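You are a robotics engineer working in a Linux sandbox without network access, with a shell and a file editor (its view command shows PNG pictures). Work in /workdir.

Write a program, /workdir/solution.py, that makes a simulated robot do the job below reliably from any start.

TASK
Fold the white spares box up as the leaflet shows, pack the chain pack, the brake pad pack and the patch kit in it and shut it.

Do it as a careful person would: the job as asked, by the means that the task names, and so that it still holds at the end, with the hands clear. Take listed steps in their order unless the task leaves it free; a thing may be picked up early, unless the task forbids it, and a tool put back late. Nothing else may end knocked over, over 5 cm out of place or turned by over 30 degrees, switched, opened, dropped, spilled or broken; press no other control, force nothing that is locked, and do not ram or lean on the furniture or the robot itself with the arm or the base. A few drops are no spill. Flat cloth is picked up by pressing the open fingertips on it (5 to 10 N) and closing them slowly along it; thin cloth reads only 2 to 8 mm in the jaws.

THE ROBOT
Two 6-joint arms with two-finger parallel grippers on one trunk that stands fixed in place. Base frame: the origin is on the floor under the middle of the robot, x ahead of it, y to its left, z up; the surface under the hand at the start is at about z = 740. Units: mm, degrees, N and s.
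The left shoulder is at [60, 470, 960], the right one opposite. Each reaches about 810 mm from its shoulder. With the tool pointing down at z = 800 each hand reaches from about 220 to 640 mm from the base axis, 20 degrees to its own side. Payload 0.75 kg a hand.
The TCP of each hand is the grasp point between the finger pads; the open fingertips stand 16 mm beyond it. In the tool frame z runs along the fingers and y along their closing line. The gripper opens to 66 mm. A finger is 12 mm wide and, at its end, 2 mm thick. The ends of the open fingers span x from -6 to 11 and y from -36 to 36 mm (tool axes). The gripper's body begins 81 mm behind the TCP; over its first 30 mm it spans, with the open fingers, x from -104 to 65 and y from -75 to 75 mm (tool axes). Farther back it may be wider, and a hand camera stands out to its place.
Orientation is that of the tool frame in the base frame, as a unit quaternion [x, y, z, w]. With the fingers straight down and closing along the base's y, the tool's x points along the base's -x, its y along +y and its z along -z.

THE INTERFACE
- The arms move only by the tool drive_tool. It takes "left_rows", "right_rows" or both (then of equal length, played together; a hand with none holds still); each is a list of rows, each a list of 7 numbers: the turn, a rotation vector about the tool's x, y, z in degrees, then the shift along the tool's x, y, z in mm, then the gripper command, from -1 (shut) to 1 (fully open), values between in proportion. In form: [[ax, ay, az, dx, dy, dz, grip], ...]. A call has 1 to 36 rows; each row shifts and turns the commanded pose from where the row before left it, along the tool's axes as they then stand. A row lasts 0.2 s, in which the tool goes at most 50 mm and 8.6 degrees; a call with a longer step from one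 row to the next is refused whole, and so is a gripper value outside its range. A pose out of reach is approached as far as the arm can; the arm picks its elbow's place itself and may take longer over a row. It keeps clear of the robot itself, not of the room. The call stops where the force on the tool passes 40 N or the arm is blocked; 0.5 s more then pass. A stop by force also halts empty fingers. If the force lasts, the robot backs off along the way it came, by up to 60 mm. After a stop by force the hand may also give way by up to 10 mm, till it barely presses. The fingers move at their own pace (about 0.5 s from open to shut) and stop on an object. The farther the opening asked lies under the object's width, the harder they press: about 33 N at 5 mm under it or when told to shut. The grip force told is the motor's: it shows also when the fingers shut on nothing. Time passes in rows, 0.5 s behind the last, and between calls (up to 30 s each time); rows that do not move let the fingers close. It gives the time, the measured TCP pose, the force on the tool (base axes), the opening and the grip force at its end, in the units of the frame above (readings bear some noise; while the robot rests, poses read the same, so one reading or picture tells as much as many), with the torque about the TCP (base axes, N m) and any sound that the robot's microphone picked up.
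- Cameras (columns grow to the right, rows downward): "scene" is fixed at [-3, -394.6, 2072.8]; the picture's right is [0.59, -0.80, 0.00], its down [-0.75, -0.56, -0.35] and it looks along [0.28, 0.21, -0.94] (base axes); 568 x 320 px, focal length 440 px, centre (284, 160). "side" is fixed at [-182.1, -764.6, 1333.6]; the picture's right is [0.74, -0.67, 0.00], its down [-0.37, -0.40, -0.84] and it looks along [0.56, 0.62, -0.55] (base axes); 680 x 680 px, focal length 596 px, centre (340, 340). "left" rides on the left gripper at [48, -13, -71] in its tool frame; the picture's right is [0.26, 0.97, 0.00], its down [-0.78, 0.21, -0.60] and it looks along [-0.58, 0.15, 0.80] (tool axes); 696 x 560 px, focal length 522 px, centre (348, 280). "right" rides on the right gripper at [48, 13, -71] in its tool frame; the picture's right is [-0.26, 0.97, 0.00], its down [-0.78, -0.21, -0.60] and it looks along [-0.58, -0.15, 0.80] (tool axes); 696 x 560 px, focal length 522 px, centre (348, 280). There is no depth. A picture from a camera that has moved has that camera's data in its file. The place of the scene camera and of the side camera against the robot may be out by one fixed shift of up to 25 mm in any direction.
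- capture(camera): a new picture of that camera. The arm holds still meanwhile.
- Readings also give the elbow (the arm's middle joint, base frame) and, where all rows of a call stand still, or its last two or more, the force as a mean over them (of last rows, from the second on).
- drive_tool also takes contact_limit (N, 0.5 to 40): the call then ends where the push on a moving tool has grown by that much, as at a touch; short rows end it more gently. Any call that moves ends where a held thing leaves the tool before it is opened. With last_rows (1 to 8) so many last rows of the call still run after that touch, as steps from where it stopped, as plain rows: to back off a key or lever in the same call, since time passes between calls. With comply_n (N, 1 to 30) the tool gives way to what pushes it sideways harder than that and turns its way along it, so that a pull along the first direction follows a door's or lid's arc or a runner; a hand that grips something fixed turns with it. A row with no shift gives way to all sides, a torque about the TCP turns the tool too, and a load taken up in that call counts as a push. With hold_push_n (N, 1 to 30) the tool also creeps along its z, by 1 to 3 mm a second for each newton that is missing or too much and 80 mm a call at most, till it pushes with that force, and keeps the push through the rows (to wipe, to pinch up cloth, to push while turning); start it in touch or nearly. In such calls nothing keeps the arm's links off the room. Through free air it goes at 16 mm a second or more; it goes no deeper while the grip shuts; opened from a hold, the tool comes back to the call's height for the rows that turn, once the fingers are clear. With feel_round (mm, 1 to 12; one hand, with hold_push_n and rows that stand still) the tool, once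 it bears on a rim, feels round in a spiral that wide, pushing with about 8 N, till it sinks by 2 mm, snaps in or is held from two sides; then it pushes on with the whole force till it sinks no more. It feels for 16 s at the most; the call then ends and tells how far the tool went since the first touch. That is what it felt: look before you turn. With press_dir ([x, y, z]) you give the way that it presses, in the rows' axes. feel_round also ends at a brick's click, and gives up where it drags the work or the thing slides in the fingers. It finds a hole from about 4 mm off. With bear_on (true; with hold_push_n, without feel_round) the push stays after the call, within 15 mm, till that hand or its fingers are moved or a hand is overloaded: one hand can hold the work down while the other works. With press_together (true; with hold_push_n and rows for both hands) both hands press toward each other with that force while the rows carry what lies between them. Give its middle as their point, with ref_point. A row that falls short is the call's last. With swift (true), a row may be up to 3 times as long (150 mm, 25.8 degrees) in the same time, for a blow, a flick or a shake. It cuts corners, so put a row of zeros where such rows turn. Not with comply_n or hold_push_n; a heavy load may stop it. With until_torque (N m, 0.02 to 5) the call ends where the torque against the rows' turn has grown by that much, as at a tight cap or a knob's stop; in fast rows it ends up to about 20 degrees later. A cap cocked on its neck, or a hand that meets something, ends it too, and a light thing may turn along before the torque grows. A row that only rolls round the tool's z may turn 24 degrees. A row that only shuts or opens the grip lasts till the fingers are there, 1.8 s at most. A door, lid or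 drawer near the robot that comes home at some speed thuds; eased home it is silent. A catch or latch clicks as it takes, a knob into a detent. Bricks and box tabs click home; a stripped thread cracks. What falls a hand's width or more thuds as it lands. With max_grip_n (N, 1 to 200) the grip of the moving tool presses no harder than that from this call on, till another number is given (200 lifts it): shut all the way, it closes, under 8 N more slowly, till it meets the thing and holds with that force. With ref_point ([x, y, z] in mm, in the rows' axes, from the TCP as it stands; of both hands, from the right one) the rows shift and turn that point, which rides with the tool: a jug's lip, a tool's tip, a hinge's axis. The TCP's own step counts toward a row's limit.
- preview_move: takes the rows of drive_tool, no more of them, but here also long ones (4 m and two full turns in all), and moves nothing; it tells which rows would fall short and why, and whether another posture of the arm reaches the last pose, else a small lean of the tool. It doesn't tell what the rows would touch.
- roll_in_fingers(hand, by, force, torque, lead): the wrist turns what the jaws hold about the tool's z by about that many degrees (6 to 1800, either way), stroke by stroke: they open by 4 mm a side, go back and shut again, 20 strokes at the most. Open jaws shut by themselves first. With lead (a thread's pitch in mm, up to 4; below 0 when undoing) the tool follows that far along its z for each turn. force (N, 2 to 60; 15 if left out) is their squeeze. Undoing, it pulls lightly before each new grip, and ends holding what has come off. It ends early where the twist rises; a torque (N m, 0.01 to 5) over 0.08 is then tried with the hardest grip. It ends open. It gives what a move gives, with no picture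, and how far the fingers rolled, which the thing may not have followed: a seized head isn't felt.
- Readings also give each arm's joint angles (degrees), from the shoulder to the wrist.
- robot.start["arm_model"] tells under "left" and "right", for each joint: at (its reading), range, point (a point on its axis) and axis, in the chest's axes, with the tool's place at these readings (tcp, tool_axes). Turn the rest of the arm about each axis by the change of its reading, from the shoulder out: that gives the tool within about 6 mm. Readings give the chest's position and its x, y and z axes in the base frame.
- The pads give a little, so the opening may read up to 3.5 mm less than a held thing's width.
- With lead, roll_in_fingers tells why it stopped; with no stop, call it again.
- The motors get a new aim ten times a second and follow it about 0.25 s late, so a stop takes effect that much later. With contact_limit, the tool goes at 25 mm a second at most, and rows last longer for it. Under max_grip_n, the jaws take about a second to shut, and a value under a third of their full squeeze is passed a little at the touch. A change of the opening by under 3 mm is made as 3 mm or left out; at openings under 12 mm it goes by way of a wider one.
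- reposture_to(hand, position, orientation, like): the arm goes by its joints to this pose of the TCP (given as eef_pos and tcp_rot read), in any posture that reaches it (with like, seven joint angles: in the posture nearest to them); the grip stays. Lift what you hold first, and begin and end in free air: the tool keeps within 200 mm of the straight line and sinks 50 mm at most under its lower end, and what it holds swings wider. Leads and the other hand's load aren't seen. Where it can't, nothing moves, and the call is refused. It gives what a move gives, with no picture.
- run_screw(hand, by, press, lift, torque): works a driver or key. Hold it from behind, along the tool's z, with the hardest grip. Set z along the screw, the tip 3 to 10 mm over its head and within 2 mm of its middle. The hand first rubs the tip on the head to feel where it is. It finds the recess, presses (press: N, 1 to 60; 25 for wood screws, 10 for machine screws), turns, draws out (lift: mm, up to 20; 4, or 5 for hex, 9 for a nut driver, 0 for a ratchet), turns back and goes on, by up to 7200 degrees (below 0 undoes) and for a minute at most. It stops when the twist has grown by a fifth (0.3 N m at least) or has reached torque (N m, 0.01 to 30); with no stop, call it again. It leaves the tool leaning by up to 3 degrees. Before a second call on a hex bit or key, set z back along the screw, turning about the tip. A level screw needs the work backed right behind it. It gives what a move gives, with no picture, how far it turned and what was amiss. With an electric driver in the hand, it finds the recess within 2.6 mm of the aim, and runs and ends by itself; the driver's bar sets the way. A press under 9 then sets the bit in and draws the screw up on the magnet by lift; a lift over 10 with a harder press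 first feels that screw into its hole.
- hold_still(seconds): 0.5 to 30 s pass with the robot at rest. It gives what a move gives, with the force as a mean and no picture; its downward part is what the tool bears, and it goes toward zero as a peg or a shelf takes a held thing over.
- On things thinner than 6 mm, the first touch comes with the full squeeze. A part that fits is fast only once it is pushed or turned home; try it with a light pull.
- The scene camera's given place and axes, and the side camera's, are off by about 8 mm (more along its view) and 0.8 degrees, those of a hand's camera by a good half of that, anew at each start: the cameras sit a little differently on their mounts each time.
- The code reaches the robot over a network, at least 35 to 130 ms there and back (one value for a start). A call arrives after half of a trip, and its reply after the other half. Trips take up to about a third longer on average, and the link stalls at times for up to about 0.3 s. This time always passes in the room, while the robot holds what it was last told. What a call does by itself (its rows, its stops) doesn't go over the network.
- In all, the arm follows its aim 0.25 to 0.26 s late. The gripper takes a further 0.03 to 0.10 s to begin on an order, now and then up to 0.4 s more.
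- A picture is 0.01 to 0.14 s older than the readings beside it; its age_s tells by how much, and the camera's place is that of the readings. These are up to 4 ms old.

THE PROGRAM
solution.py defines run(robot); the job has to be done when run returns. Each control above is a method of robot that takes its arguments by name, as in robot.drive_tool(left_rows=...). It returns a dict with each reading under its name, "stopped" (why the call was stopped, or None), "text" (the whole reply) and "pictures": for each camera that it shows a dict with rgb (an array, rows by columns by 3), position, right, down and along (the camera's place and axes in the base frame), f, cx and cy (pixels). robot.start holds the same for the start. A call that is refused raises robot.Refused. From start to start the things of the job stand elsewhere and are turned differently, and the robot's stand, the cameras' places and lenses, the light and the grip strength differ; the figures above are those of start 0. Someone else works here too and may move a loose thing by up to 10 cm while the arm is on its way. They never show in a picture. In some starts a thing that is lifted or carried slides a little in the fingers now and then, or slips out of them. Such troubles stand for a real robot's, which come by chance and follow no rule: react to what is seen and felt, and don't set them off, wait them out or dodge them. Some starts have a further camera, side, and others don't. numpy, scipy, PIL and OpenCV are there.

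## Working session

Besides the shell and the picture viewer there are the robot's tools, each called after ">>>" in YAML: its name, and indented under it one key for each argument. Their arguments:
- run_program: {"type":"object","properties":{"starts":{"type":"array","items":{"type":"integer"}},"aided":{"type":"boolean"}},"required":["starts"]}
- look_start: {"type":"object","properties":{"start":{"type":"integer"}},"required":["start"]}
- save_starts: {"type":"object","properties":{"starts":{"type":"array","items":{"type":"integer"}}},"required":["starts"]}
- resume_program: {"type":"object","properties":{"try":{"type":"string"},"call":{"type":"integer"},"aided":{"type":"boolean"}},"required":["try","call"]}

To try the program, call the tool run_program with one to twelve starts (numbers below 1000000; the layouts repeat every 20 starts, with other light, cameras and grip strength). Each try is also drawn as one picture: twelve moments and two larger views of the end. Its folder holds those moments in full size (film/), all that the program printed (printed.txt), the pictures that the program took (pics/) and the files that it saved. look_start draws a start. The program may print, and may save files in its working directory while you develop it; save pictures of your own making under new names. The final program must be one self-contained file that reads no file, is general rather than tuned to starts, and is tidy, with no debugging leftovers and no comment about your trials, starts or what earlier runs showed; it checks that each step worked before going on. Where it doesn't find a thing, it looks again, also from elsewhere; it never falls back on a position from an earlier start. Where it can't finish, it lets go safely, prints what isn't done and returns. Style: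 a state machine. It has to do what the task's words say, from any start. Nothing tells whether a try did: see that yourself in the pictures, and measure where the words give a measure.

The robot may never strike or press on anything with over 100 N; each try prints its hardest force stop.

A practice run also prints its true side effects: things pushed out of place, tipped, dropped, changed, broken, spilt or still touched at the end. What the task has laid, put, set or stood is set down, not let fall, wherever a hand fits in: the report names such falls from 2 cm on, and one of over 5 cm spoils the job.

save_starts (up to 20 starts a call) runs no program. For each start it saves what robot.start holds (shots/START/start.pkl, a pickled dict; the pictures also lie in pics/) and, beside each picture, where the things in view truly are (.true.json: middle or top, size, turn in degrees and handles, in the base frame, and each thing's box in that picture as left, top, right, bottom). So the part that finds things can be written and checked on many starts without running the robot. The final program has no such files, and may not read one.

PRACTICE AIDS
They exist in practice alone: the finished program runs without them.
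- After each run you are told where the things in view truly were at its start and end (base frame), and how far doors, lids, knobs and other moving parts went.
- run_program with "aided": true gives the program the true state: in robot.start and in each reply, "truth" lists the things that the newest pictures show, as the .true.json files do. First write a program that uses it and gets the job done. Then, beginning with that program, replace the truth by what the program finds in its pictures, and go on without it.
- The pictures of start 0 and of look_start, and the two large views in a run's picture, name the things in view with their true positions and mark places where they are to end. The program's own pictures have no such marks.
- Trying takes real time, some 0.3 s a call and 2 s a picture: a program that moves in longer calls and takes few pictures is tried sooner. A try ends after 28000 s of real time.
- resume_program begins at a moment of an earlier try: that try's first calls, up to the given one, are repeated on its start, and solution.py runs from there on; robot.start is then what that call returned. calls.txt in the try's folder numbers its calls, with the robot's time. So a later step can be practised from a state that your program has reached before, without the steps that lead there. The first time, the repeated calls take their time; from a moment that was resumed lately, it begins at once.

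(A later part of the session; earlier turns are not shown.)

```bash
cd /workdir; python3 -c "import mujoco; print(mujoco.__version__)"; python3 - <<'E'
import importlib.metadata as m
print(sorted((d.metadata['Name'],d.version) for d in m.distributions()))
E
python3 -c "
import json,glob,pickle
for i in range(20):
    d=pickle.load(open(f'shots/{i}/start.pkl','rb'))
    print(i,list(d['pictures']),d['arm_model']['left']['point'][:2],d['arm_model']['right']['point'][:2], d['pictures']['left']['f'],d['pictures']['right']['f'],d['pictures'].get('side',{}).get('position'))
T={}
for i in [1,4,5,6,15,16]:
    for f in glob.glob(f'shots/{i}/pics/*.true.json'):
        for t in json.load(open(f))['things']:
            if 'lid' in t['name'] or 'leaf' in t['name'] or 'flap' in t['name'] or 'tuck' in t['name']: print(i,t)
"; which gcc g++ cc
```

```text
3.10.0
[('PyOpenGL', '3.1.10'), ('absl-py', '2.2.2'), ('etils', '1.12.0'), ('fsspec', '2024.12.0'), ('glfw', '2.10.0'), ('importlib_resources', '6.4.4'), ('mujoco', '3.10.0'), ('numpy', '2.3.5'), ('opencv-python-headless', '4.12.0.88'), ('pillow', '12.3.0'), ('scipy', '1.16.1'), ('typing_extensions', '4.15.0'), ('zipp', '3.21.0')]
0 ['scene', 'right', 'left', 'side'] [[60.0, 470.0, -48.0], [60.0, 470.0, 0.0]] [[60.0, -470.0, -48.1], [60.0, -470.0, 0.0]] 522.0 522.0 [-182.1 -764.6 1333.6]
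1 ['scene', 'right', 'left', 'side'] [[60.0, 470.0, -48.0], [60.0, 470.0, 0.0]] [[60.0, -470.0, -48.1], [60.0, -470.0, 0.0]] 522.0 522.0 [ 103.  -700.3 1422.3]
2 ['scene', 'right', 'left', 'side'] [[60.0, 470.0, -48.0], [60.0, 470.0, 0.0]] [[60.0, -470.0, -48.1], [60.0, -470.0, 0.0]] 522.0 522.0 [ 119.  -864.9 1394.4]
3 ['scene', 'right', 'left', 'side'] [[60.0, 470.0, -48.0], [60.0, 470.0, 0.0]] [[60.0, -470.0, -48.1], [60.0, -470.0, 0.0]] 522.0 522.0 [-102.2  427.7 1344.2]
4 ['scene', 'right', 'left', 'side'] [[60.0, 470.0, -48.0], [60.0, 470.0, 0.0]] [[60.0, -470.0, -48.1], [60.0, -470.0, 0.0]] 522.0 522.0 [-327.4  419.5 1743.5]
5 ['scene', 'right', 'left', 'side'] [[60.0, 470.0, -48.1], [60.0, 470.0, 0.0]] [[60.0, -470.0, -48.0], [60.0, -470.0, 0.0]] 522.0 522.0 [ 516.6 -625.1 1601. ]
6 ['scene', 'right', 'left', 'side'] [[60.0, 470.0, -48.0], [60.0, 470.0, 0.0]] [[60.0, -470.0, -48.1], [60.0, -470.0, 0.0]] 522.0 522.0 [-652.5  684.2 1706.1]
7 ['scene', 'right', 'left', 'side'] [[60.0, 470.0, -48.0], [60.0, 470.0, 0.0]] [[60.0, -470.0, -48.1], [60.0, -470.0, 0.0]] 522.0 522.0 [  94.8 -874.9 1386.1]
8 ['scene', 'right', 'left', 'side'] [[60.0, 470.0, -48.0], [60.0, 470.0, 0.0]] [[60.0, -470.0, -48.1], [60.0, -470.0, 0.0]] 522.0 522.0 [  27.4  206.9 1605. ]
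9 ['scene', 'right', 'left', 'side'] [[60.0, 470.0, -48.0], [60.0, 470.0, 0.0]] [[60.0, -470.0, -48.1], [60.0, -470.0, 0.0]] 522.0 522.0 [-103.3  267.4 1470.9]
10 ['scene', 'right', 'left', 'side'] [[60.0, 470.0, -48.1], [60.0, 470.0, 0.0]] [[60.0, -470.0, -48.0], [60.0, -470.0, 0.0]] 522.0 522.0 [ 213.2 -833.9 1544.7]
11 ['scene', 'right', 'left', 'side'] [[60.0, 470.0, -48.0], [60.0, 470.0, 0.0]] [[60.0, -470.0, -48.1], [60.0, -470.0, 0.0]] 522.0 522.0 [ -56.4 -786.  1459.5]
12 ['scene', 'right', 'left', 'side'] [[60.0, 470.0, -48.0], [60.0, 470.0, 0.0]] [[60.0, -470.0, -48.1], [60.0, -470.0, 0.0]] 522.0 522.0 [ -80.1  274.  1440.7]
13 ['scene', 'right', 'left', 'side'] [[60.0, 470.0, -48.0], [60.0, 470.0, 0.0]] [[60.0, -470.0, -48.1], [60.0, -470.0, 0.0]] 522.0 522.0 [-200.9  287.9 1447.6]
14 ['scene', 'right', 'left', 'side'] [[60.0, 470.0, -48.0], [60.0, 470.0, 0.0]] [[60.0, -470.0, -48.1], [60.0, -470.0, 0.0]] 522.0 522.0 [ 212.2 -712.5 1560.4]
15 ['scene', 'right', 'left', 'side'] [[60.0, 470.0, -48.1], [60.0, 470.0, 0.0]] [[60.0, -470.0, -48.0], [60.0, -470.0, 0.0]] 522.0 522.0 [-143.5 -703.3 1457.4]
16 ['scene', 'right', 'left', 'side'] [[60.0, 470.0, -48.0], [60.0, 470.0, 0.0]] [[60.0, -470.0, -48.1], [60.0, -470.0, 0.0]] 522.0 522.0 [-212.2  308.3 1829. ]
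17 ['scene', 'right', 'left', 'side'] [[60.0, 470.0, -48.0], [60.0, 470.0, 0.0]] [[60.0, -470.0, -48.1], [60.0, -470.0, 0.0]] 522.0 522.0 [  52.5  202.3 1638.3]
18 ['scene', 'right', 'left', 'side'] [[60.0, 470.0, -48.0], [60.0, 470.0, 0.0]] [[60.0, -470.0, -48.1], [60.0, -470.0, 0.0]] 522.0 522.0 [ -22.6 -821.7 1398.9]
19 ['scene', 'right', 'left', 'side'] [[60.0, 470.0, -48.1], [60.0, 470.0, 0.0]] [[60.0, -470.0, -48.0], [60.0, -470.0, 0.0]] 522.0 522.0 [  11.1 -945.  1808.7]
1 {'name': 'white spares box right lid wing', 'centre': [231.0, -231.0, 741.0], 'handles': [[210.0, -235.0, 741.0]], 'moves': 'turns', 'axis': [0.47, 0.88, 0.0], 'pivot': [251.0, -238.0, 741.0], 'now': 0.0, 'shut_open': [90.0, 0.0], 'box': [255, 427, 309, 523]}
1 {'name': 'white spares box lid', 'centre': [332.0, -281.0, 741.0], 'moves': 'turns', 'axis': [-0.88, 0.47, 0.0], 'pivot': [368.0, -213.0, 741.0], 'now': -0.0, 'shut_open': [90.0, 0.0], 'box': [289, 423, 456, 547]}
1 {'name': 'white spares box right lid wing', 'centre': [231.0, -231.0, 741.0], 'handles': [[210.0, -235.0, 741.0]], 'moves': 'turns', 'axis': [0.47, 0.88, 0.0], 'pivot': [251.0, -238.0, 741.0], 'now': 0.0, 'shut_open': [90.0, 0.0]}
1 {'name': 'white spares box lid', 'centre': [332.0, -281.0, 741.0], 'moves': 'turns', 'axis': [-0.88, 0.47, 0.0], 'pivot': [368.0, -213.0, 741.0], 'now': -0.0, 'shut_open': [90.0, 0.0], 'box': [346, 208, 424, 289]}
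1 {'name': 'white spares box right lid wing', 'centre': [231.0, -231.0, 741.0], 'handles': [[210.0, -235.0, 741.0]], 'moves': 'turns', 'axis': [0.47, 0.88, 0.0], 'pivot': [251.0, -238.0, 741.0], 'now': 0.0, 'shut_open': [90.0, 0.0], 'box': [0, 0, 161, 54]}
1 {'name': 'white spares box lid', 'centre': [332.0, -281.0, 741.0], 'moves': 'turns', 'axis': [-0.88, 0.47, 0.0], 'pivot': [368.0, -213.0, 741.0], 'now': -0.0, 'shut_open': [90.0, 0.0], 'box': [0, 12, 169, 263]}
1 {'name': 'white spares box right lid wing', 'centre': [231.0, -231.0, 741.0], 'handles': [[210.0, -235.0, 741.0]], 'moves': 'turns', 'axis': [0.47, 0.88, 0.0], 'pivot': [251.0, -238.0, 741.0], 'now': 0.0, 'shut_open': [90.0, 0.0]}
1 {'name': 'white spares box lid', 'centre': [332.0, -281.0, 741.0], 'moves': 'turns', 'axis': [-0.88, 0.47, 0.0], 'pivot': [368.0, -213.0, 741.0], 'now': -0.0, 'shut_open': [90.0, 0.0]}
4 {'name': 'white spares box right lid wing', 'centre': [326.0, -473.0, 741.0], 'handles': [[312.0, -489.0, 741.0]], 'moves': 'turns', 'axis': [-0.2, 0.98, 0.0], 'pivot': [345.0, -466.0, 741.0], 'now': 0.0, 'shut_open': [90.0, 0.0], 'box': [488, 295, 554, 345]}
4 {'name': 'white spares box lid', 'centre': [435.0, -448.0, 741.0], 'moves': 'turns', 'axis': [-0.98, -0.2, 0.0], 'pivot': [420.0, -372.0, 741.0], 'now': 0.0, 'shut_open': [90.0, 0.0], 'box': [391, 248, 538, 344]}
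4 {'name': 'white spares box right lid wing', 'centre': [326.0, -473.0, 741.0], 'handles': [[312.0, -489.0, 741.0]], 'moves': 'turns', 'axis': [-0.2, 0.98, 0.0], 'pivot': [345.0, -466.0, 741.0], 'now': 0.0, 'shut_open': [90.0, 0.0], 'box': [335, 92, 367, 123]}
4 {'name': 'white spares box lid', 'centre': [435.0, -448.0, 741.0], 'moves': 'turns', 'axis': [-0.98, -0.2, 0.0], 'pivot': [420.0, -372.0, 741.0], 'now': 0.0, 'shut_open': [90.0, 0.0], 'box': [290, 69, 360, 122]}
4 {'name': 'white spares box right lid wing', 'centre': [326.0, -473.0, 741.0], 'handles': [[312.0, -489.0, 741.0]], 'moves': 'turns', 'axis': [-0.2, 0.98, 0.0], 'pivot': [345.0, -466.0, 741.0], 'now': 0.0, 'shut_open': [90.0, 0.0], 'box': [46, 0, 230, 100]}
4 {'name': 'white spares box lid', 'centre': [435.0, -448.0, 741.0], 'moves': 'turns', 'axis': [-0.98, -0.2, 0.0], 'pivot': [420.0, -372.0, 741.0], 'now': 0.0, 'shut_open': [90.0, 0.0], 'box': [64, 11, 351, 289]}
4 {'name': 'white spares box right lid wing', 'centre': [326.0, -473.0, 741.0], 'handles': [[312.0, -489.0, 741.0]], 'moves': 'turns', 'axis': [-0.2, 0.98, 0.0], 'pivot': [345.0, -466.0, 741.0], 'now': 0.0, 'shut_open': [90.0, 0.0]}
4 {'name': 'white spares box lid', 'centre': [435.0, -448.0, 741.0], 'moves': 'turns', 'axis': [-0.98, -0.2, 0.0], 'pivot': [420.0, -372.0, 741.0], 'now': 0.0, 'shut_open': [90.0, 0.0]}
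5 {'name': 'white spares box right lid wing', 'centre': [382.0, -328.0, 741.0], 'handles': [[368.0, -344.0, 741.0]], 'moves': 'turns', 'axis': [-0.19, 0.98, 0.0], 'pivot': [401.0, -321.0, 741.0], 'now': 0.0, 'shut_open': [90.0, 0.0], 'box': [246, 461, 281, 558]}
5 {'name': 'white spares box right lid wing', 'centre': [382.0, -328.0, 741.0], 'handles': [[368.0, -344.0, 741.0]], 'moves': 'turns', 'axis': [-0.19, 0.98, 0.0], 'pivot': [401.0, -321.0, 741.0], 'now': 0.0, 'shut_open': [90.0, 0.0], 'box': [349, 81, 376, 108]}
5 {'name': 'white spares box right lid wing', 'centre': [382.0, -328.0, 741.0], 'handles': [[368.0, -344.0, 741.0]], 'moves': 'turns', 'axis': [-0.19, 0.98, 0.0], 'pivot': [401.0, -321.0, 741.0], 'now': 0.0, 'shut_open': [90.0, 0.0], 'box': [17, 189, 170, 271]}
5 {'name': 'white spares box right lid wing', 'centre': [382.0, -328.0, 741.0], 'handles': [[368.0, -344.0, 741.0]], 'moves': 'turns', 'axis': [-0.19, 0.98, 0.0], 'pivot': [401.0, -321.0, 741.0], 'now': 0.0, 'shut_open': [90.0, 0.0]}
6 {'name': 'white spares box lid', 'centre': [370.0, -437.0, 741.0], 'moves': 'turns', 'axis': [-1.0, 0.07, 0.0], 'pivot': [375.0, -361.0, 741.0], 'now': 0.0, 'shut_open': [90.0, 0.0], 'box': [369, 307, 493, 375]}
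6 {'name': 'white spares box right lid wing', 'centre': [258.0, -433.0, 741.0], 'handles': [[240.0, -444.0, 741.0]], 'moves': 'turns', 'axis': [0.07, 1.0, 0.0], 'pivot': [278.0, -431.0, 741.0], 'now': 0.0, 'shut_open': [90.0, 0.0], 'box': [434, 348, 492, 377]}
6 {'name': 'white spares box lid', 'centre': [370.0, -437.0, 741.0], 'moves': 'turns', 'axis': [-1.0, 0.07, 0.0], 'pivot': [375.0, -361.0, 741.0], 'now': 0.0, 'shut_open': [90.0, 0.0], 'box': [333, 116, 401, 184]}
6 {'name': 'white spares box right lid wing', 'centre': [258.0, -433.0, 741.0], 'handles': [[240.0, -444.0, 741.0]], 'moves': 'turns', 'axis': [0.07, 1.0, 0.0], 'pivot': [278.0, -431.0, 741.0], 'now': 0.0, 'shut_open': [90.0, 0.0], 'box': [347, 178, 399, 198]}
6 {'name': 'white spares box lid', 'centre': [370.0, -437.0, 741.0], 'moves': 'turns', 'axis': [-1.0, 0.07, 0.0], 'pivot': [375.0, -361.0, 741.0], 'now': 0.0, 'shut_open': [90.0, 0.0], 'box': [0, 0, 301, 241]}
6 {'name': 'white spares box right lid wing', 'centre': [258.0, -433.0, 741.0], 'handles': [[240.0, -444.0, 741.0]], 'moves': 'turns', 'axis': [0.07, 1.0, 0.0], 'pivot': [278.0, -431.0, 741.0], 'now': 0.0, 'shut_open': [90.0, 0.0]}
6 {'name': 'white spares box lid', 'centre': [370.0, -437.0, 741.0], 'moves': 'turns', 'axis': [-1.0, 0.07, 0.0], 'pivot': [375.0, -361.0, 741.0], 'now': 0.0, 'shut_open': [90.0, 0.0]}
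6 {'name': 'white spares box right lid wing', 'centre': [258.0, -433.0, 741.0], 'handles': [[240.0, -444.0, 741.0]], 'moves': 'turns', 'axis': [0.07, 1.0, 0.0], 'pivot': [278.0, -431.0, 741.0], 'now': 0.0, 'shut_open': [90.0, 0.0]}
15 {'name': 'box leaflet', 'centre': [681.0, -264.0, 873.0], 'size': [420.0, 193.0, 265.0], 'yaw': -93.0, 'tilt': 0, 'foot_top_z': [740.0, 1005.0], 'box': [414, 151, 680, 407]}
15 {'name': 'white spares box left lid wing', 'centre': [422.0, -493.0, 741.0], 'handles': [[434.0, -509.0, 741.0]], 'moves': 'turns', 'axis': [-0.26, -0.97, 0.0], 'pivot': [403.0, -484.0, 741.0], 'now': 0.0, 'shut_open': [90.0, 0.0], 'box': [506, 435, 590, 513]}
15 {'name': 'white spares box lid', 'centre': [314.0, -460.0, 741.0], 'moves': 'turns', 'axis': [-0.97, 0.26, 0.0], 'pivot': [334.0, -386.0, 741.0], 'now': 0.0, 'shut_open': [90.0, 0.0], 'box': [390, 434, 576, 567]}
15 {'name': 'box leaflet', 'centre': [681.0, -264.0, 873.0], 'size': [420.0, 193.0, 265.0], 'yaw': -93.0, 'tilt': 0, 'foot_top_z': [740.0, 1005.0], 'box': [185, 0, 348, 77]}
15 {'name': 'white spares box left lid wing', 'centre': [422.0, -493.0, 741.0], 'handles': [[434.0, -509.0, 741.0]], 'moves': 'turns', 'axis': [-0.26, -0.97, 0.0], 'pivot': [403.0, -484.0, 741.0], 'now': 0.0, 'shut_open': [90.0, 0.0], 'box': [353, 68, 402, 86]}
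15 {'name': 'white spares box lid', 'centre': [314.0, -460.0, 741.0], 'moves': 'turns', 'axis': [-0.97, 0.26, 0.0], 'pivot': [334.0, -386.0, 741.0], 'now': 0.0, 'shut_open': [90.0, 0.0], 'box': [351, 81, 418, 148]}
15 {'name': 'box leaflet', 'centre': [681.0, -264.0, 873.0], 'size': [420.0, 193.0, 265.0], 'yaw': -93.0, 'tilt': 0, 'foot_top_z': [740.0, 1005.0], 'box': [201, 174, 696, 560]}
15 {'name': 'white spares box left lid wing', 'centre': [422.0, -493.0, 741.0], 'handles': [[434.0, -509.0, 741.0]], 'moves': 'turns', 'axis': [-0.26, -0.97, 0.0], 'pivot': [403.0, -484.0, 741.0], 'now': 0.0, 'shut_open': [90.0, 0.0]}
15 {'name': 'white spares box lid', 'centre': [314.0, -460.0, 741.0], 'moves': 'turns', 'axis': [-0.97, 0.26, 0.0], 'pivot': [334.0, -386.0, 741.0], 'now': 0.0, 'shut_open': [90.0, 0.0]}
15 {'name': 'box leaflet', 'centre': [681.0, -264.0, 873.0], 'size': [420.0, 193.0, 265.0], 'yaw': -93.0, 'tilt': 0, 'foot_top_z': [740.0, 1005.0], 'box': [0, 319, 52, 443]}
15 {'name': 'white spares box left lid wing', 'centre': [422.0, -493.0, 741.0], 'handles': [[434.0, -509.0, 741.0]], 'moves': 'turns', 'axis': [-0.26, -0.97, 0.0], 'pivot': [403.0, -484.0, 741.0], 'now': 0.0, 'shut_open': [90.0, 0.0]}
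15 {'name': 'white spares box lid', 'centre': [314.0, -460.0, 741.0], 'moves': 'turns', 'axis': [-0.97, 0.26, 0.0], 'pivot': [334.0, -386.0, 741.0], 'now': 0.0, 'shut_open': [90.0, 0.0]}
16 {'name': 'white spares box left lid wing', 'centre': [496.0, -446.0, 741.0], 'handles': [[513.0, -457.0, 741.0]], 'moves': 'turns', 'axis': [0.04, -1.0, 0.0], 'pivot': [475.0, -443.0, 741.0], 'now': 0.0, 'shut_open': [90.0, 0.0], 'box': [379, 198, 445, 251]}
16 {'name': 'white spares box lid', 'centre': [383.0, -447.0, 741.0], 'moves': 'turns', 'axis': [-1.0, -0.04, 0.0], 'pivot': [380.0, -370.0, 741.0], 'now': 0.0, 'shut_open': [90.0, 0.0], 'box': [381, 205, 537, 322]}
16 {'name': 'box leaflet', 'centre': [693.0, -220.0, 873.0], 'size': [420.0, 193.0, 265.0], 'yaw': -89.0, 'tilt': 0, 'foot_top_z': [740.0, 1005.0], 'box': [46, 7, 358, 312]}
16 {'name': 'white spares box left lid wing', 'centre': [496.0, -446.0, 741.0], 'handles': [[513.0, -457.0, 741.0]], 'moves': 'turns', 'axis': [0.04, -1.0, 0.0], 'pivot': [475.0, -443.0, 741.0], 'now': 0.0, 'shut_open': [90.0, 0.0], 'box': [373, 170, 417, 190]}
16 {'name': 'white spares box lid', 'centre': [383.0, -447.0, 741.0], 'moves': 'turns', 'axis': [-1.0, -0.04, 0.0], 'pivot': [380.0, -370.0, 741.0], 'now': 0.0, 'shut_open': [90.0, 0.0], 'box': [352, 174, 419, 232]}
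16 {'name': 'box leaflet', 'centre': [693.0, -220.0, 873.0], 'size': [420.0, 193.0, 265.0], 'yaw': -89.0, 'tilt': 0, 'foot_top_z': [740.0, 1005.0], 'box': [283, 15, 444, 147]}
16 {'name': 'white spares box left lid wing', 'centre': [496.0, -446.0, 741.0], 'handles': [[513.0, -457.0, 741.0]], 'moves': 'turns', 'axis': [0.04, -1.0, 0.0], 'pivot': [475.0, -443.0, 741.0], 'now': 0.0, 'shut_open': [90.0, 0.0], 'box': [45, 81, 260, 212]}
16 {'name': 'white spares box lid', 'centre': [383.0, -447.0, 741.0], 'moves': 'turns', 'axis': [-1.0, -0.04, 0.0], 'pivot': [380.0, -370.0, 741.0], 'now': 0.0, 'shut_open': [90.0, 0.0], 'box': [0, 0, 265, 164]}
16 {'name': 'box leaflet', 'centre': [693.0, -220.0, 873.0], 'size': [420.0, 193.0, 265.0], 'yaw': -89.0, 'tilt': 0, 'foot_top_z': [740.0, 1005.0], 'box': [250, 160, 696, 560]}
16 {'name': 'white spares box left lid wing', 'centre': [496.0, -446.0, 741.0], 'handles': [[513.0, -457.0, 741.0]], 'moves': 'turns', 'axis': [0.04, -1.0, 0.0], 'pivot': [475.0, -443.0, 741.0], 'now': 0.0, 'shut_open': [90.0, 0.0]}
16 {'name': 'white spares box lid', 'centre': [383.0, -447.0, 741.0], 'moves': 'turns', 'axis': [-1.0, -0.04, 0.0], 'pivot': [380.0, -370.0, 741.0], 'now': 0.0, 'shut_open': [90.0, 0.0]}
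16 {'name': 'box leaflet', 'centre': [693.0, -220.0, 873.0], 'size': [420.0, 193.0, 265.0], 'yaw': -89.0, 'tilt': 0, 'foot_top_z': [740.0, 1005.0], 'box': [0, 290, 131, 560]}which: no gcc in (/usr/local/sbin:/usr/local/bin:/usr/sbin:/usr/bin:/sbin:/bin)
which: no g++ in (/usr/local/sbin:/usr/local/bin:/usr/sbin:/usr/bin:/sbin:/bin)
which: no cc in (/usr/local/sbin:/usr/local/bin:/usr/sbin:/usr/bin:/sbin:/bin)
```

```bash
mkdir -p /workdir/dev && cd /workdir/dev && cat > base0.py <<'E'
import numpy as np, json, pickle
from scipy.spatial.transform import Rotation as Rot
from PIL import Image

def A(*v): return np.array(v, float)
def unit(v):
    v=np.asarray(v,float); return v/np.linalg.norm(v)
def frame(z, y):
    z=unit(z); y=np.asarray(y,float); y=unit(y-z*(y@z)); return np.column_stack([np.cross(y,z),y,z])

class Bot:
    def __init__(s, robot):
        s.r=robot; s.last=robot.start
        s.cmd={h:(np.array(s.last[h+'_eef_pos'],float),Rot.from_quat(s.last[h+'_tcp_rot']).as_matrix()) for h in('left','right')}
        s.grip={'left':1,'right':1}
    def pose(s,h): return np.array(s.last[h+'_eef_pos'],float),Rot.from_quat(s.last[h+'_tcp_rot']).as_matrix()
    def rows(s,h,p,R,g,v=40,w=8):
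        p0,R0=s.cmd[h]
        rv=Rot.from_matrix(R0.T@R).as_rotvec(degrees=True)
        n=int(max(1,np.ceil(np.linalg.norm(p-p0)/v),np.ceil(np.linalg.norm(rv)/w)))
        out=[]; Rk=R0
        for k in range(n):
            out.append([*(rv/n),*(Rk.T@(p-p0)/n),g])
            Rk=Rk@Rot.from_rotvec(rv/n,degrees=True).as_matrix()
        return [[float(x) for x in r] for r in out]
    def go(s,h,p,R,g=None,v=40,w=8,**kw):
        if g is None: g=s.grip[h]
        s.grip[h]=g
        p=np.asarray(p,float)
        rows=s.rows(h,p,R,g,v,w)
        for i in range(0,len(rows),36):
            s.last=s.r.drive_tool(**{h+'_rows':rows[i:i+36]},**kw)
        s.cmd[h]=(p,R)
        q,Q=s.pose(h)
        print('go',h,p.round(1),'->',q,(q-p).round(1),Rot.from_matrix(Q@R.T).as_rotvec(degrees=True).round(1),s.last['stopped'],s.last[h+'_wrist_force'],s.last[h+'_joint angles'],s.last['time_s'],list(s.last.get('pictures',{})))
        return s.last
E
cat > p_look.py <<'E'
def run(robot):
    b=Bot(robot)
    print(robot.start.keys())
    print(json.dumps(robot.start.get('truth')))
    D=frame([0,0,-1],[0,1,0])
    def tilt(a,yaw=0): return Rot.from_euler('z',yaw,degrees=True).as_matrix()@Rot.from_euler('y',-a,degrees=True).as_matrix()@D
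    b.go('left',[300,330,1050],D)
    b.go('right',[400,-260,1000],tilt(25))
    print(b.last['text'])
    r=robot.capture(camera='right'); print(r['text'], r.keys())
    print(json.dumps(r.get('truth')))
    for y in(-130,-270,-410):
        for z in(1000,900):
            b.go('right',[560 if z==1000 else 510,y,z],tilt(25))
            robot.capture(camera='right')
    for y in(-100,-260,-420,-560):
        b.go('right',[400,y,960],tilt(-25))
        robot.capture(camera='right')
    b.go('right',[250,-760,1050],tilt(0,-45))
    robot.capture(camera='scene')
    robot.capture(camera='side')
E
cat base0.py p_look.py > ../solution.py
```

```text
(no output)
```

>>> run_program:
  starts: [0]
  aided: true

```text
start 0: the program ran to its end; ended at 21 s after 26 calls; force stops 0; side effects: none; picture: runs/002_start0/film.png
truly, at the start (base frame, mm): white spares box middle [374.0, -262.0, 741.0], turned -176.0 degrees; chain pack middle [496.0, 101.0, 759.0], turned -104.0 degrees; white spares box inside top [374.0, -264.0, 743.0], turned -176.0 degrees; brake pad pack middle [411.0, 125.0, 758.0], turned -108.0 degrees; patch kit middle [329.0, 148.0, 758.0], turned -111.0 degrees; spares board middle [411.0, 125.0, 744.0], turned -106.0 degrees; white spares box front wall middle [367.0, -154.0, 741.0], turned to -0.0 degrees (shut 90.0, open 0.0); white spares box left side middle [497.0, -254.0, 741.0], turned to 0.0 degrees (shut 90.0, open 0.0); white spares box back wall middle [381.0, -370.0, 741.0], turned to -0.0 degrees (shut 90.0, open 0.0); white spares box right side middle [251.0, -271.0, 741.0], turned to 0.0 degrees (shut 90.0, open 0.0); white spares box wall top middle [365.0, -124.0, 741.0], turned to -0.0 degrees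 (shut 90.0, open 0.0); white spares box inner wall middle [363.0, -95.0, 741.0], turned to -0.0 degrees (shut 90.0, open 0.0); white spares box left front ear middle [489.0, -146.0, 741.0], turned to -0.0 degrees (shut 90.0, open 0.0); white spares box left back ear middle [504.0, -361.0, 741.0], turned to 0.0 degrees (shut 90.0, open 0.0); white spares box right front ear middle [244.0, -163.0, 741.0], turned to -0.0 degrees (shut 90.0, open 0.0); white spares box right back ear middle [259.0, -378.0, 741.0], turned to 0.0 degrees (shut 90.0, open 0.0)
truly, at the end (base frame, mm): white spares box middle [374.0, -262.0, 741.0], turned -176.0 degrees; chain pack middle [496.0, 101.0, 759.0], turned -104.0 degrees; white spares box inside top [374.0, -264.0, 743.0], turned -176.0 degrees; brake pad pack middle [411.0, 125.0, 758.0], turned -108.0 degrees; patch kit middle [329.0, 148.0, 758.0], turned -111.0 degrees; white spares box lid flap middle [395.0, -571.0, 741.0], turned to 0.0 degrees (shut 90.0, open 0.0); spares board middle [411.0, 125.0, 744.0], turned -106.0 degrees; white spares box right lid wing middle [277.0, -484.0, 741.0], turned to 0.0 degrees (shut 90.0, open 0.0); white spares box lid middle [389.0, -473.0, 741.0], turned to 0.0 degrees (shut 90.0, open 0.0)
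truly, parts that move: white spares box front wall turns from 90 (shut) to 0 (open) degrees: -0 at the start, -0 to -0 on the way, -0 at the end; white spares box left side turns from 90 (shut) to 0 (open) degrees: 0 at the start, 0 to 0 on the way, 0 at the end; white spares box back wall turns from 90 (shut) to 0 (open) degrees: -0 at the start, -0 to -0 on the way, -0 at the end; white spares box right side turns from 90 (shut) to 0 (open) degrees: 0 at the start, 0 to 0 on the way, 0 at the end; white spares box wall top turns from 90 (shut) to 0 (open) degrees: -0 at the start, -0 to -0 on the way, -0 at the end; white spares box inner wall turns from 90 (shut) to 0 (open) degrees: -0 at the start, -0 to -0 on the way, -0 at the end; white spares box left front ear turns from 90 (shut) to 0 (open) degrees: -0 at the start, -0 to -0 on the way, -0 at the end; white spares box left back ear turns from 90 (shut) to 0 (open) degrees: 0 at the start, 0 to 0 on the way, 0 at the end
64.0, -121.0, 741.0], "now": -0.0, "shut_open": [90.0, 0.0]}, {"name": "white spares box right front ear", "centre": [244.0, -163.0, 741.0], "handles": [[247.0, -140.0, 741.0]], "moves": "turns", "axis": [1.0, 0.07, 0.0], "pivot": [245.0, -193.0, 741.0], "now": -0.0, "shut_open": [90.0, 0.0]}, {"name": "white spares box right back ear", "centre": [259.0, -378.0, 741.0], "handles": [[265.0, -400.0, 741.0]], "moves": "turns", "axis": [-1.0, -0.07, 0.0], "pivot": [256.0, -349.0, 741.0], "now": 0.0, "shut_open": [90.0, 0.0]}, {"name": "white spares box lid", "centre": [389.0, -473.0, 741.0], "moves": "turns", "axis": [-1.0, -0.07, 0.0], "pivot": [383.0, -396.0, 741.0], "now": 0.0, "shut_open": [90.0, 0.0]}]
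go right [ 560. -130. 1000.] -> [ 558.9 -131.7  998.6] [-1.1 -1.7 -1.4] [-0.1  0.4 -0.4] None [-7.9, -6.2, -2.0] [39.2, 39.8, 0.0, 44.8, -16.0, 76.6, 40.6] 5.2 []
go right [ 510. -130.  900.] -> [ 512.  -131.9  889.6] [  2.   -1.9 -10.4] [-0.8  1.1 -0.2] None [6.4, 6.7, -1.4] [42.6, 35.0, 0.0, 74.3, -20.4, 55.0, 52.0] 6.4 []
go right [ 560. -270. 1000.] -> [ 559.9 -270.3  985.9] [ -0.1  -0.3 -14.1] [-0.4  1.6 -0.3] None [0.2, -0.1, -1.8] [25.6, 22.5, 0.0, 76.2, -11.9, 60.9, 29.8] 8.0 []
go right [ 510. -270.  900.] -> [ 512.2 -270.   895.1] [ 2.2  0.  -4.9] [-0.2  1.  -0.2] None [5.6, 2.0, -1.6] [28.5, 20.0, 0.0, 98.7, -17.4, 41.4, 39.7] 9.2 []
go right [ 560. -410. 1000.] -> [ 558.7 -409.6  987.2] [ -1.3   0.4 -12.8] [ 0.3  1.7 -0.3] None [-0.3, 0.5, -2.4] [8.1, 14.2, 0.0, 88.4, -3.8, 54.4, 10.0] 10.9 []
go right [ 510. -410.  900.] -> [ 510.8 -409.6  896.4] [ 0.8  0.4 -3.6] [ 0.4  0.9 -0.3] None [5.8, -0.1, -1.4] [9.1, 12.2, 0.0, 110.5, -6.1, 33.6, 13.7] 12.1 []
go right [ 400. -100.  960.] -> [401.  -99.9 959.6] [ 1.   0.1 -0.4] [-0.3 -0.3  0.2] None [-8.5, -6.7, -1.6] [41.2, 48.9, 0.0, 35.5, 17.2, 113.9, 45.5] 14.6 []
go right [ 400. -260.  960.] -> [ 402.3 -258.1  954.8] [ 2.3  1.9 -5.2] [-0.2  0.7 -0.2] None [6.1, 2.6, 1.2] [26.3, 26.2, 0.0, 76.9, 11.2, 100.0, 26.3] 16.0 []
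go right [ 400. -420.  960.] -> [ 401.8 -416.9  955.6] [ 1.8  3.1 -4.4] [ 0.5  0.5 -0.2] None [5.7, 0.9, -0.4] [6.8, 17.2, 0.0, 90.8, 3.6, 97.3, 6.5] 17.5 []
go right [ 400. -560.  960.] -> [ 397.8 -556.6  957.1] [-2.2  3.4 -2.9] [ 1.  -0.  -0.2] None [-4.8, 0.2, -0.9] [-12.0, 17.2, 0.0, 90.4, -4.1, 97.1, -11.6] 18.9 []
go right [ 250. -760. 1050.] -> [ 248.3 -757.2 1035.1] [ -1.7   2.8 -14.9] [2.5 0.3 0.1] None [-0.5, -0.2, -2.4] [-57.3, -1.3, 0.0, 96.4, 1.0, 87.2, -12.5] 21.0 []
```

```bash
cd /workdir/runs/002_start0; ls -R; cat calls.txt; cut -c1-900 printed.txt | head -80
```

```text
.:
calls.txt
film
film.png
pics
printed.txt
solution.py

./film:
00_0s.png
01_5s.png
02_5s.png
03_11s.png
04_11s.png
05_16s.png
06_16s.png
07_21s.png
08_21s.png
09_21s.png
10_21s.png
11_21s.png

./pics:
000_left.json
000_left.png
000_right.json
000_right.png
000_scene.json
000_scene.png
000_side.json
000_side.png
003_right.json
003_right.png
006_right.json
006_right.png
008_right.json
008_right.png
010_right.json
010_right.png
012_right.json
012_right.png
015_right.json
015_right.png
017_right.json
017_right.png
019_right.json
019_right.png
022_right.json
022_right.png
024_right.json
024_right.png
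026_right.json
026_right.png
029_scene.json
029_scene.png
030_side.json
030_side.png
1 2.0 s drive_tool
2 3.4 s drive_tool
3 3.4 s capture
4 5.2 s drive_tool
5 5.2 s capture
6 6.4 s drive_tool
7 6.5 s capture
8 8.0 s drive_tool
9 8.1 s capture
10 9.2 s drive_tool
11 9.3 s capture
12 10.9 s drive_tool
13 10.9 s capture
14 12.1 s drive_tool
15 12.1 s capture
16 14.6 s drive_tool
17 14.6 s capture
18 16.0 s drive_tool
19 16.1 s capture
20 17.5 s drive_tool
21 17.6 s capture
22 18.9 s drive_tool
23 19.1 s capture
24 21.0 s drive_tool
25 21.1 s capture
26 21.1 s capture
dict_keys(['stopped', 'text', 'time_s', 'left_eef_pos', 'left_tcp_rot', 'left_wrist_force', 'left_wrist_torque', 'left_finger_gap', 'left_grip_force', 'left_joint angles', 'left_elbow', 'right_eef_pos', 'right_tcp_rot', 'right_wrist_force', 'right_wrist_torque', 'right_finger_gap', 'right_grip_force', 'right_joint angles', 'right_elbow', 'chest position', 'chest axes', 'truth', 'pictures', 'arm_model'])
[{"name": "white spares box", "centre": [374.0, -262.0, 741.0], "size": [193.0, 163.0, 3.0], "yaw": -176.0, "tilt": 0, "foot_top_z": [740.0, 743.0]}, {"name": "chain pack", "centre": [496.0, 101.0, 759.0], "size": [105.0, 52.0, 20.0], "yaw": -104.0, "tilt": 0, "foot_top_z": [749.0, 769.0]}, {"name": "white spares box inside", "top": [374.0, -264.0, 743.0], "size": [166.0, 126.0], "yaw": -176.0}, {"name": "brake pad pack", "centre": [411.0, 125.0, 758.0], "size": [70.0, 48.0, 18.0], "yaw": -108.0, "tilt": 0, "foot_top_z": [749.0, 767.0]}, {"name": "patch kit", "centre": [329.0, 148.0, 758.0], "size": [75.0, 36.0, 19.0], "yaw": -111.0, "tilt": 0, "foot_top_z": [749.0, 768.0]}, {"name": "spares board", "centre": [411.0, 125.0, 744.0], "size": [140.0, 280.0, 9.0], "yaw": -106.0, "tilt": 0, "foot_top_z": [740.0, 749.0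]}, {"name": "white spares box front wall", "centre": [367.0, -154.0, 741.0]
go left [ 300.  330. 1050.] -> [ 300.7  327.9 1049. ] [ 0.7 -2.1 -1. ] [-0.6  0.2  0.1] None [2.9, -2.0, 2.1] [30.1, -15.1, 0.0, 108.2, 0.6, 86.8, 30.2] 2.0 []
go right [ 400. -260. 1000.] -> [ 401.6 -260.3  997.2] [ 1.6 -0.3 -2.8] [-0.1  0.6 -0.2] None [4.7, 2.8, 0.8] [39.1, -2.7, 0.0, 108.8, -18.5, 56.1, 47.2] 3.4 []
time_s: 3.4
left_eef_pos: [299.6, 328.4, 1049.2]
left_tcp_rot: [-0.001, 1.0, -0.005, -0.002]
left_wrist_force: [2.5, -0.8, 0.9]
left_wrist_torque: [-0.01, -0.09, 0.04]
left_finger_gap: 66.1
left_grip_force: 0.0
left_joint angles: [30.1, -15.3, 0.0, 108.3, 0.6, 86.9, 30.1]
left_elbow: [41.0, 481.0, 1265.1]
right_eef_pos: [401.6, -260.3, 997.2]
right_tcp_rot: [0.002, 0.977, -0.001, 0.211]
right_wrist_force: [4.7, 2.8, 0.8]
right_wrist_torque: [-0.02, 0.04, 0.01]
right_finger_gap: 66.1
right_grip_force: 0.1
right_joint angles: [39.1, -2.7, 0.0, 108.8, -18.5, 56.1, 47.2]
right_elbow: [95.0, -441.0, 1262.1]
right joints allow a turn about the tool's z of: [120.0, -220.0]
chest position: [-0.1, -0.0, 960.0]
chest axes: [[1.0, 0.0, 0.0], [0.0, 1.0, 0.0], [0.0, 0.0, 1.0]]
taken dict_keys(['stopped', 'text', 'taken', 'truth', 'pictures'])
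[{"name": "white spares box", "centre": [374.0, -262.0, 741.0], "size": [193.0, 163.0, 3.0], "yaw": -176.0, "tilt": 0, "foot_top_z": [740.0, 743.0]}, {"name": "chain pack", "centre": [496.0, 101.0, 759.0], "size": [105.0, 52.0, 20.0], "yaw": -104.0, "tilt": 0, "foot_top_z": [749.0, 769.0]}, {"name": "white spares box inside", "top": [374.0, -264.0, 743.0], "size": [166.0, 126.0], "yaw": -176.0}, {"name": "brake pad pack", "centre": [411.0, 125.0, 758.0], "size": [70.0, 48.0, 18.0], "yaw": -108.0, "tilt": 0, "foot_top_z": [749.0, 767.0]}, {"name": "patch kit", "centre": [329.0, 148.0, 758.0], "size": [75.0, 36.0, 19.0], "yaw": -111.0, "tilt": 0, "foot_top_z": [749.0, 768.0]}, {"name": "white spares box left side", "centre": [497.0, -254.0, 741.0], "moves": "turns", "axis": [0.07, -1.0, 0.0], "pivot": [470.0, -256.0, 741.0], "now": 0.0, "shut_open": [90.0, 0.0]}, {"name": "white spares box
go right [ 560. -130. 1000.] -> [ 558.9 -131.7  998.6] [-1.1 -1.7 -1.4] [-0.1  0.4 -0.4] None [-7.9, -6.2, -2.0] [39.2, 39.8, 0.0, 44.8, -16.0, 76.6, 40.6] 5.2 []
go right [ 510. -130.  900.] -> [ 512.  -131.9  889.6] [  2.   -1.9 -10.4] [-0.8  1.1 -0.2] None [6.4, 6.7, -1.4] [42.6, 35.0, 0.0, 74.3, -20.4, 55.0, 52.0] 6.4 []
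go right [ 560. -270. 1000.] -> [ 559.9 -270.3  985.9] [ -0.1  -0.3 -14.1] [-0.4  1.6 -0.3] None [0.2, -0.1, -1.8] [25.6, 22.5, 0.0, 76.2, -11.9, 60.9, 29.8] 8.0 []
go right [ 510. -270.  900.] -> [ 512.2 -270.   895.1] [ 2.2  0.  -4.9] [-0.2  1.  -0.2] None [5.6, 2.0, -1.6] [28.5, 20.0, 0.0, 98.7, -17.4, 41.4, 39.7] 9.2 []
go right [ 560. -410. 1000.] -> [ 558.7 -409.6  987.2] [ -1.3   0.4 -12.8] [ 0.3  1.7 -0.3] None [-0.3, 0.5, -2.4] [8.1, 14.2, 0.0, 88.4, -3.8, 54.4, 10.0] 10.9 []
go right [ 510. -410.  900.] -> [ 510.8 -409.6  896.4] [ 0.8  0.4 -3.6] [ 0.4  0.9 -0.3] None [5.8, -0.1, -1.4] [9.1, 12.2, 0.0, 110.5, -6.1, 33.6, 13.7] 12.1 []
go right [ 400. -100.  960.] -> [401.  -99.9 959.6] [ 1.   0.1 -0.4] [-0.3 -0.3  0.2] None [-8.5, -6.7, -1.6] [41.2, 48.9, 0.0, 35.5, 17.2, 113.9, 45.5] 14.6 []
go right [ 400. -260.  960.] -> [ 402.3 -258.1  954.8] [ 2.3  1.9 -5.2] [-0.2  0.7 -0.2] None [6.1, 2.6, 1.2] [26.3, 26.2, 0.0, 76.9, 11.2, 100.0, 26.3] 16.0 []
go right [ 400. -420.  960.] -> [ 401.8 -416.9  955.6] [ 1.8  3.1 -4.4] [ 0.5  0.5 -0.2] None [5.7, 0.9, -0.4] [6.8, 17.2, 0.0, 90.8, 3.6, 97.3, 6.5] 17.5 []
go right [ 400. -560.  960.] -> [ 397.8 -556.6  957.1] [-2.2  3.4 -2.9] [ 1.  -0.  -0.2] None [-4.8, 0.2, -0.9] [-12.0, 17.2, 0.0, 90.4, -4.1, 97.1, -11.6] 18.9 []
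go right [ 250. -760. 1050.] -> [ 248.3 -757.2 1035.1] [ -1.7   2.8 -14.9] [2.5 0.3 0.1] None [-0.5, -0.2, -2.4] [-57.3, -1.3, 0.0, 96.4, 1.0, 87.2, -12.5] 21.0 []
```

View /workdir/runs/002_start0/pics/003_right.png

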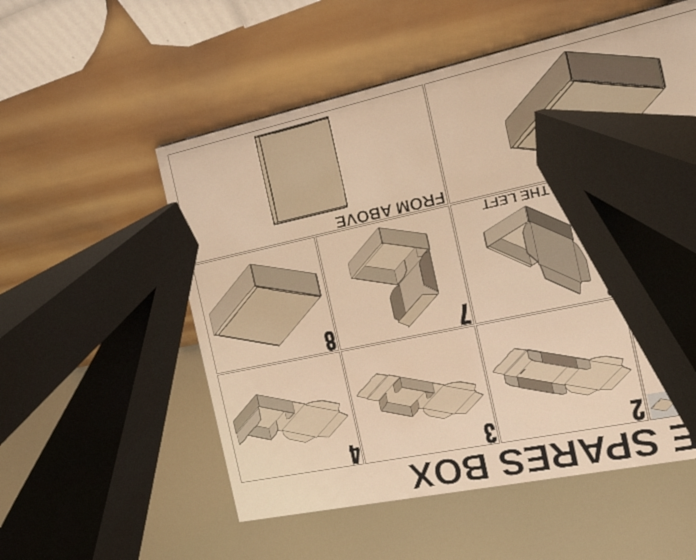

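```bash
cd /workdir; cat > dev/mont.py <<'E'
import sys
from PIL import Image, ImageDraw
def mont(files,out,cols=3,rot=0,scale=1.0):
    ims=[Image.open(f).convert('RGB').rotate(rot) for f in files]
    ims=[i.resize((int(i.width*scale),int(i.height*scale)),Image.LANCZOS) for i in ims]
    w=max(i.width for i in ims);h=max(i.height for i in ims)
    W=Image.new('RGB',(w*cols,h*((len(ims)+cols-1)//cols)))
    for k,i in enumerate(ims):
        ImageDraw.Draw(i).text((3,3),files[k].split('/')[-1],fill=(255,255,0))
        W.paste(i,((k%cols)*w,(k//cols)*h))
    W.save(out)
if __name__=='__main__':
    mont(sys.argv[5:],sys.argv[1],int(sys.argv[2]),int(sys.argv[3]),float(sys.argv[4]))
E
cd runs/002_start0/pics; python3 /workdir/dev/mont.py /workdir/tmp/m.png 3 180 1 006_right.png 010_right.png 015_right.png 008_right.png 012_right.png 017_right.png;  python3 /workdir/dev/mont.py /workdir/tmp/m2.png 2 180 1 019_right.png 022_right.png 024_right.png 026_right.png
```

```text
(no output)
```

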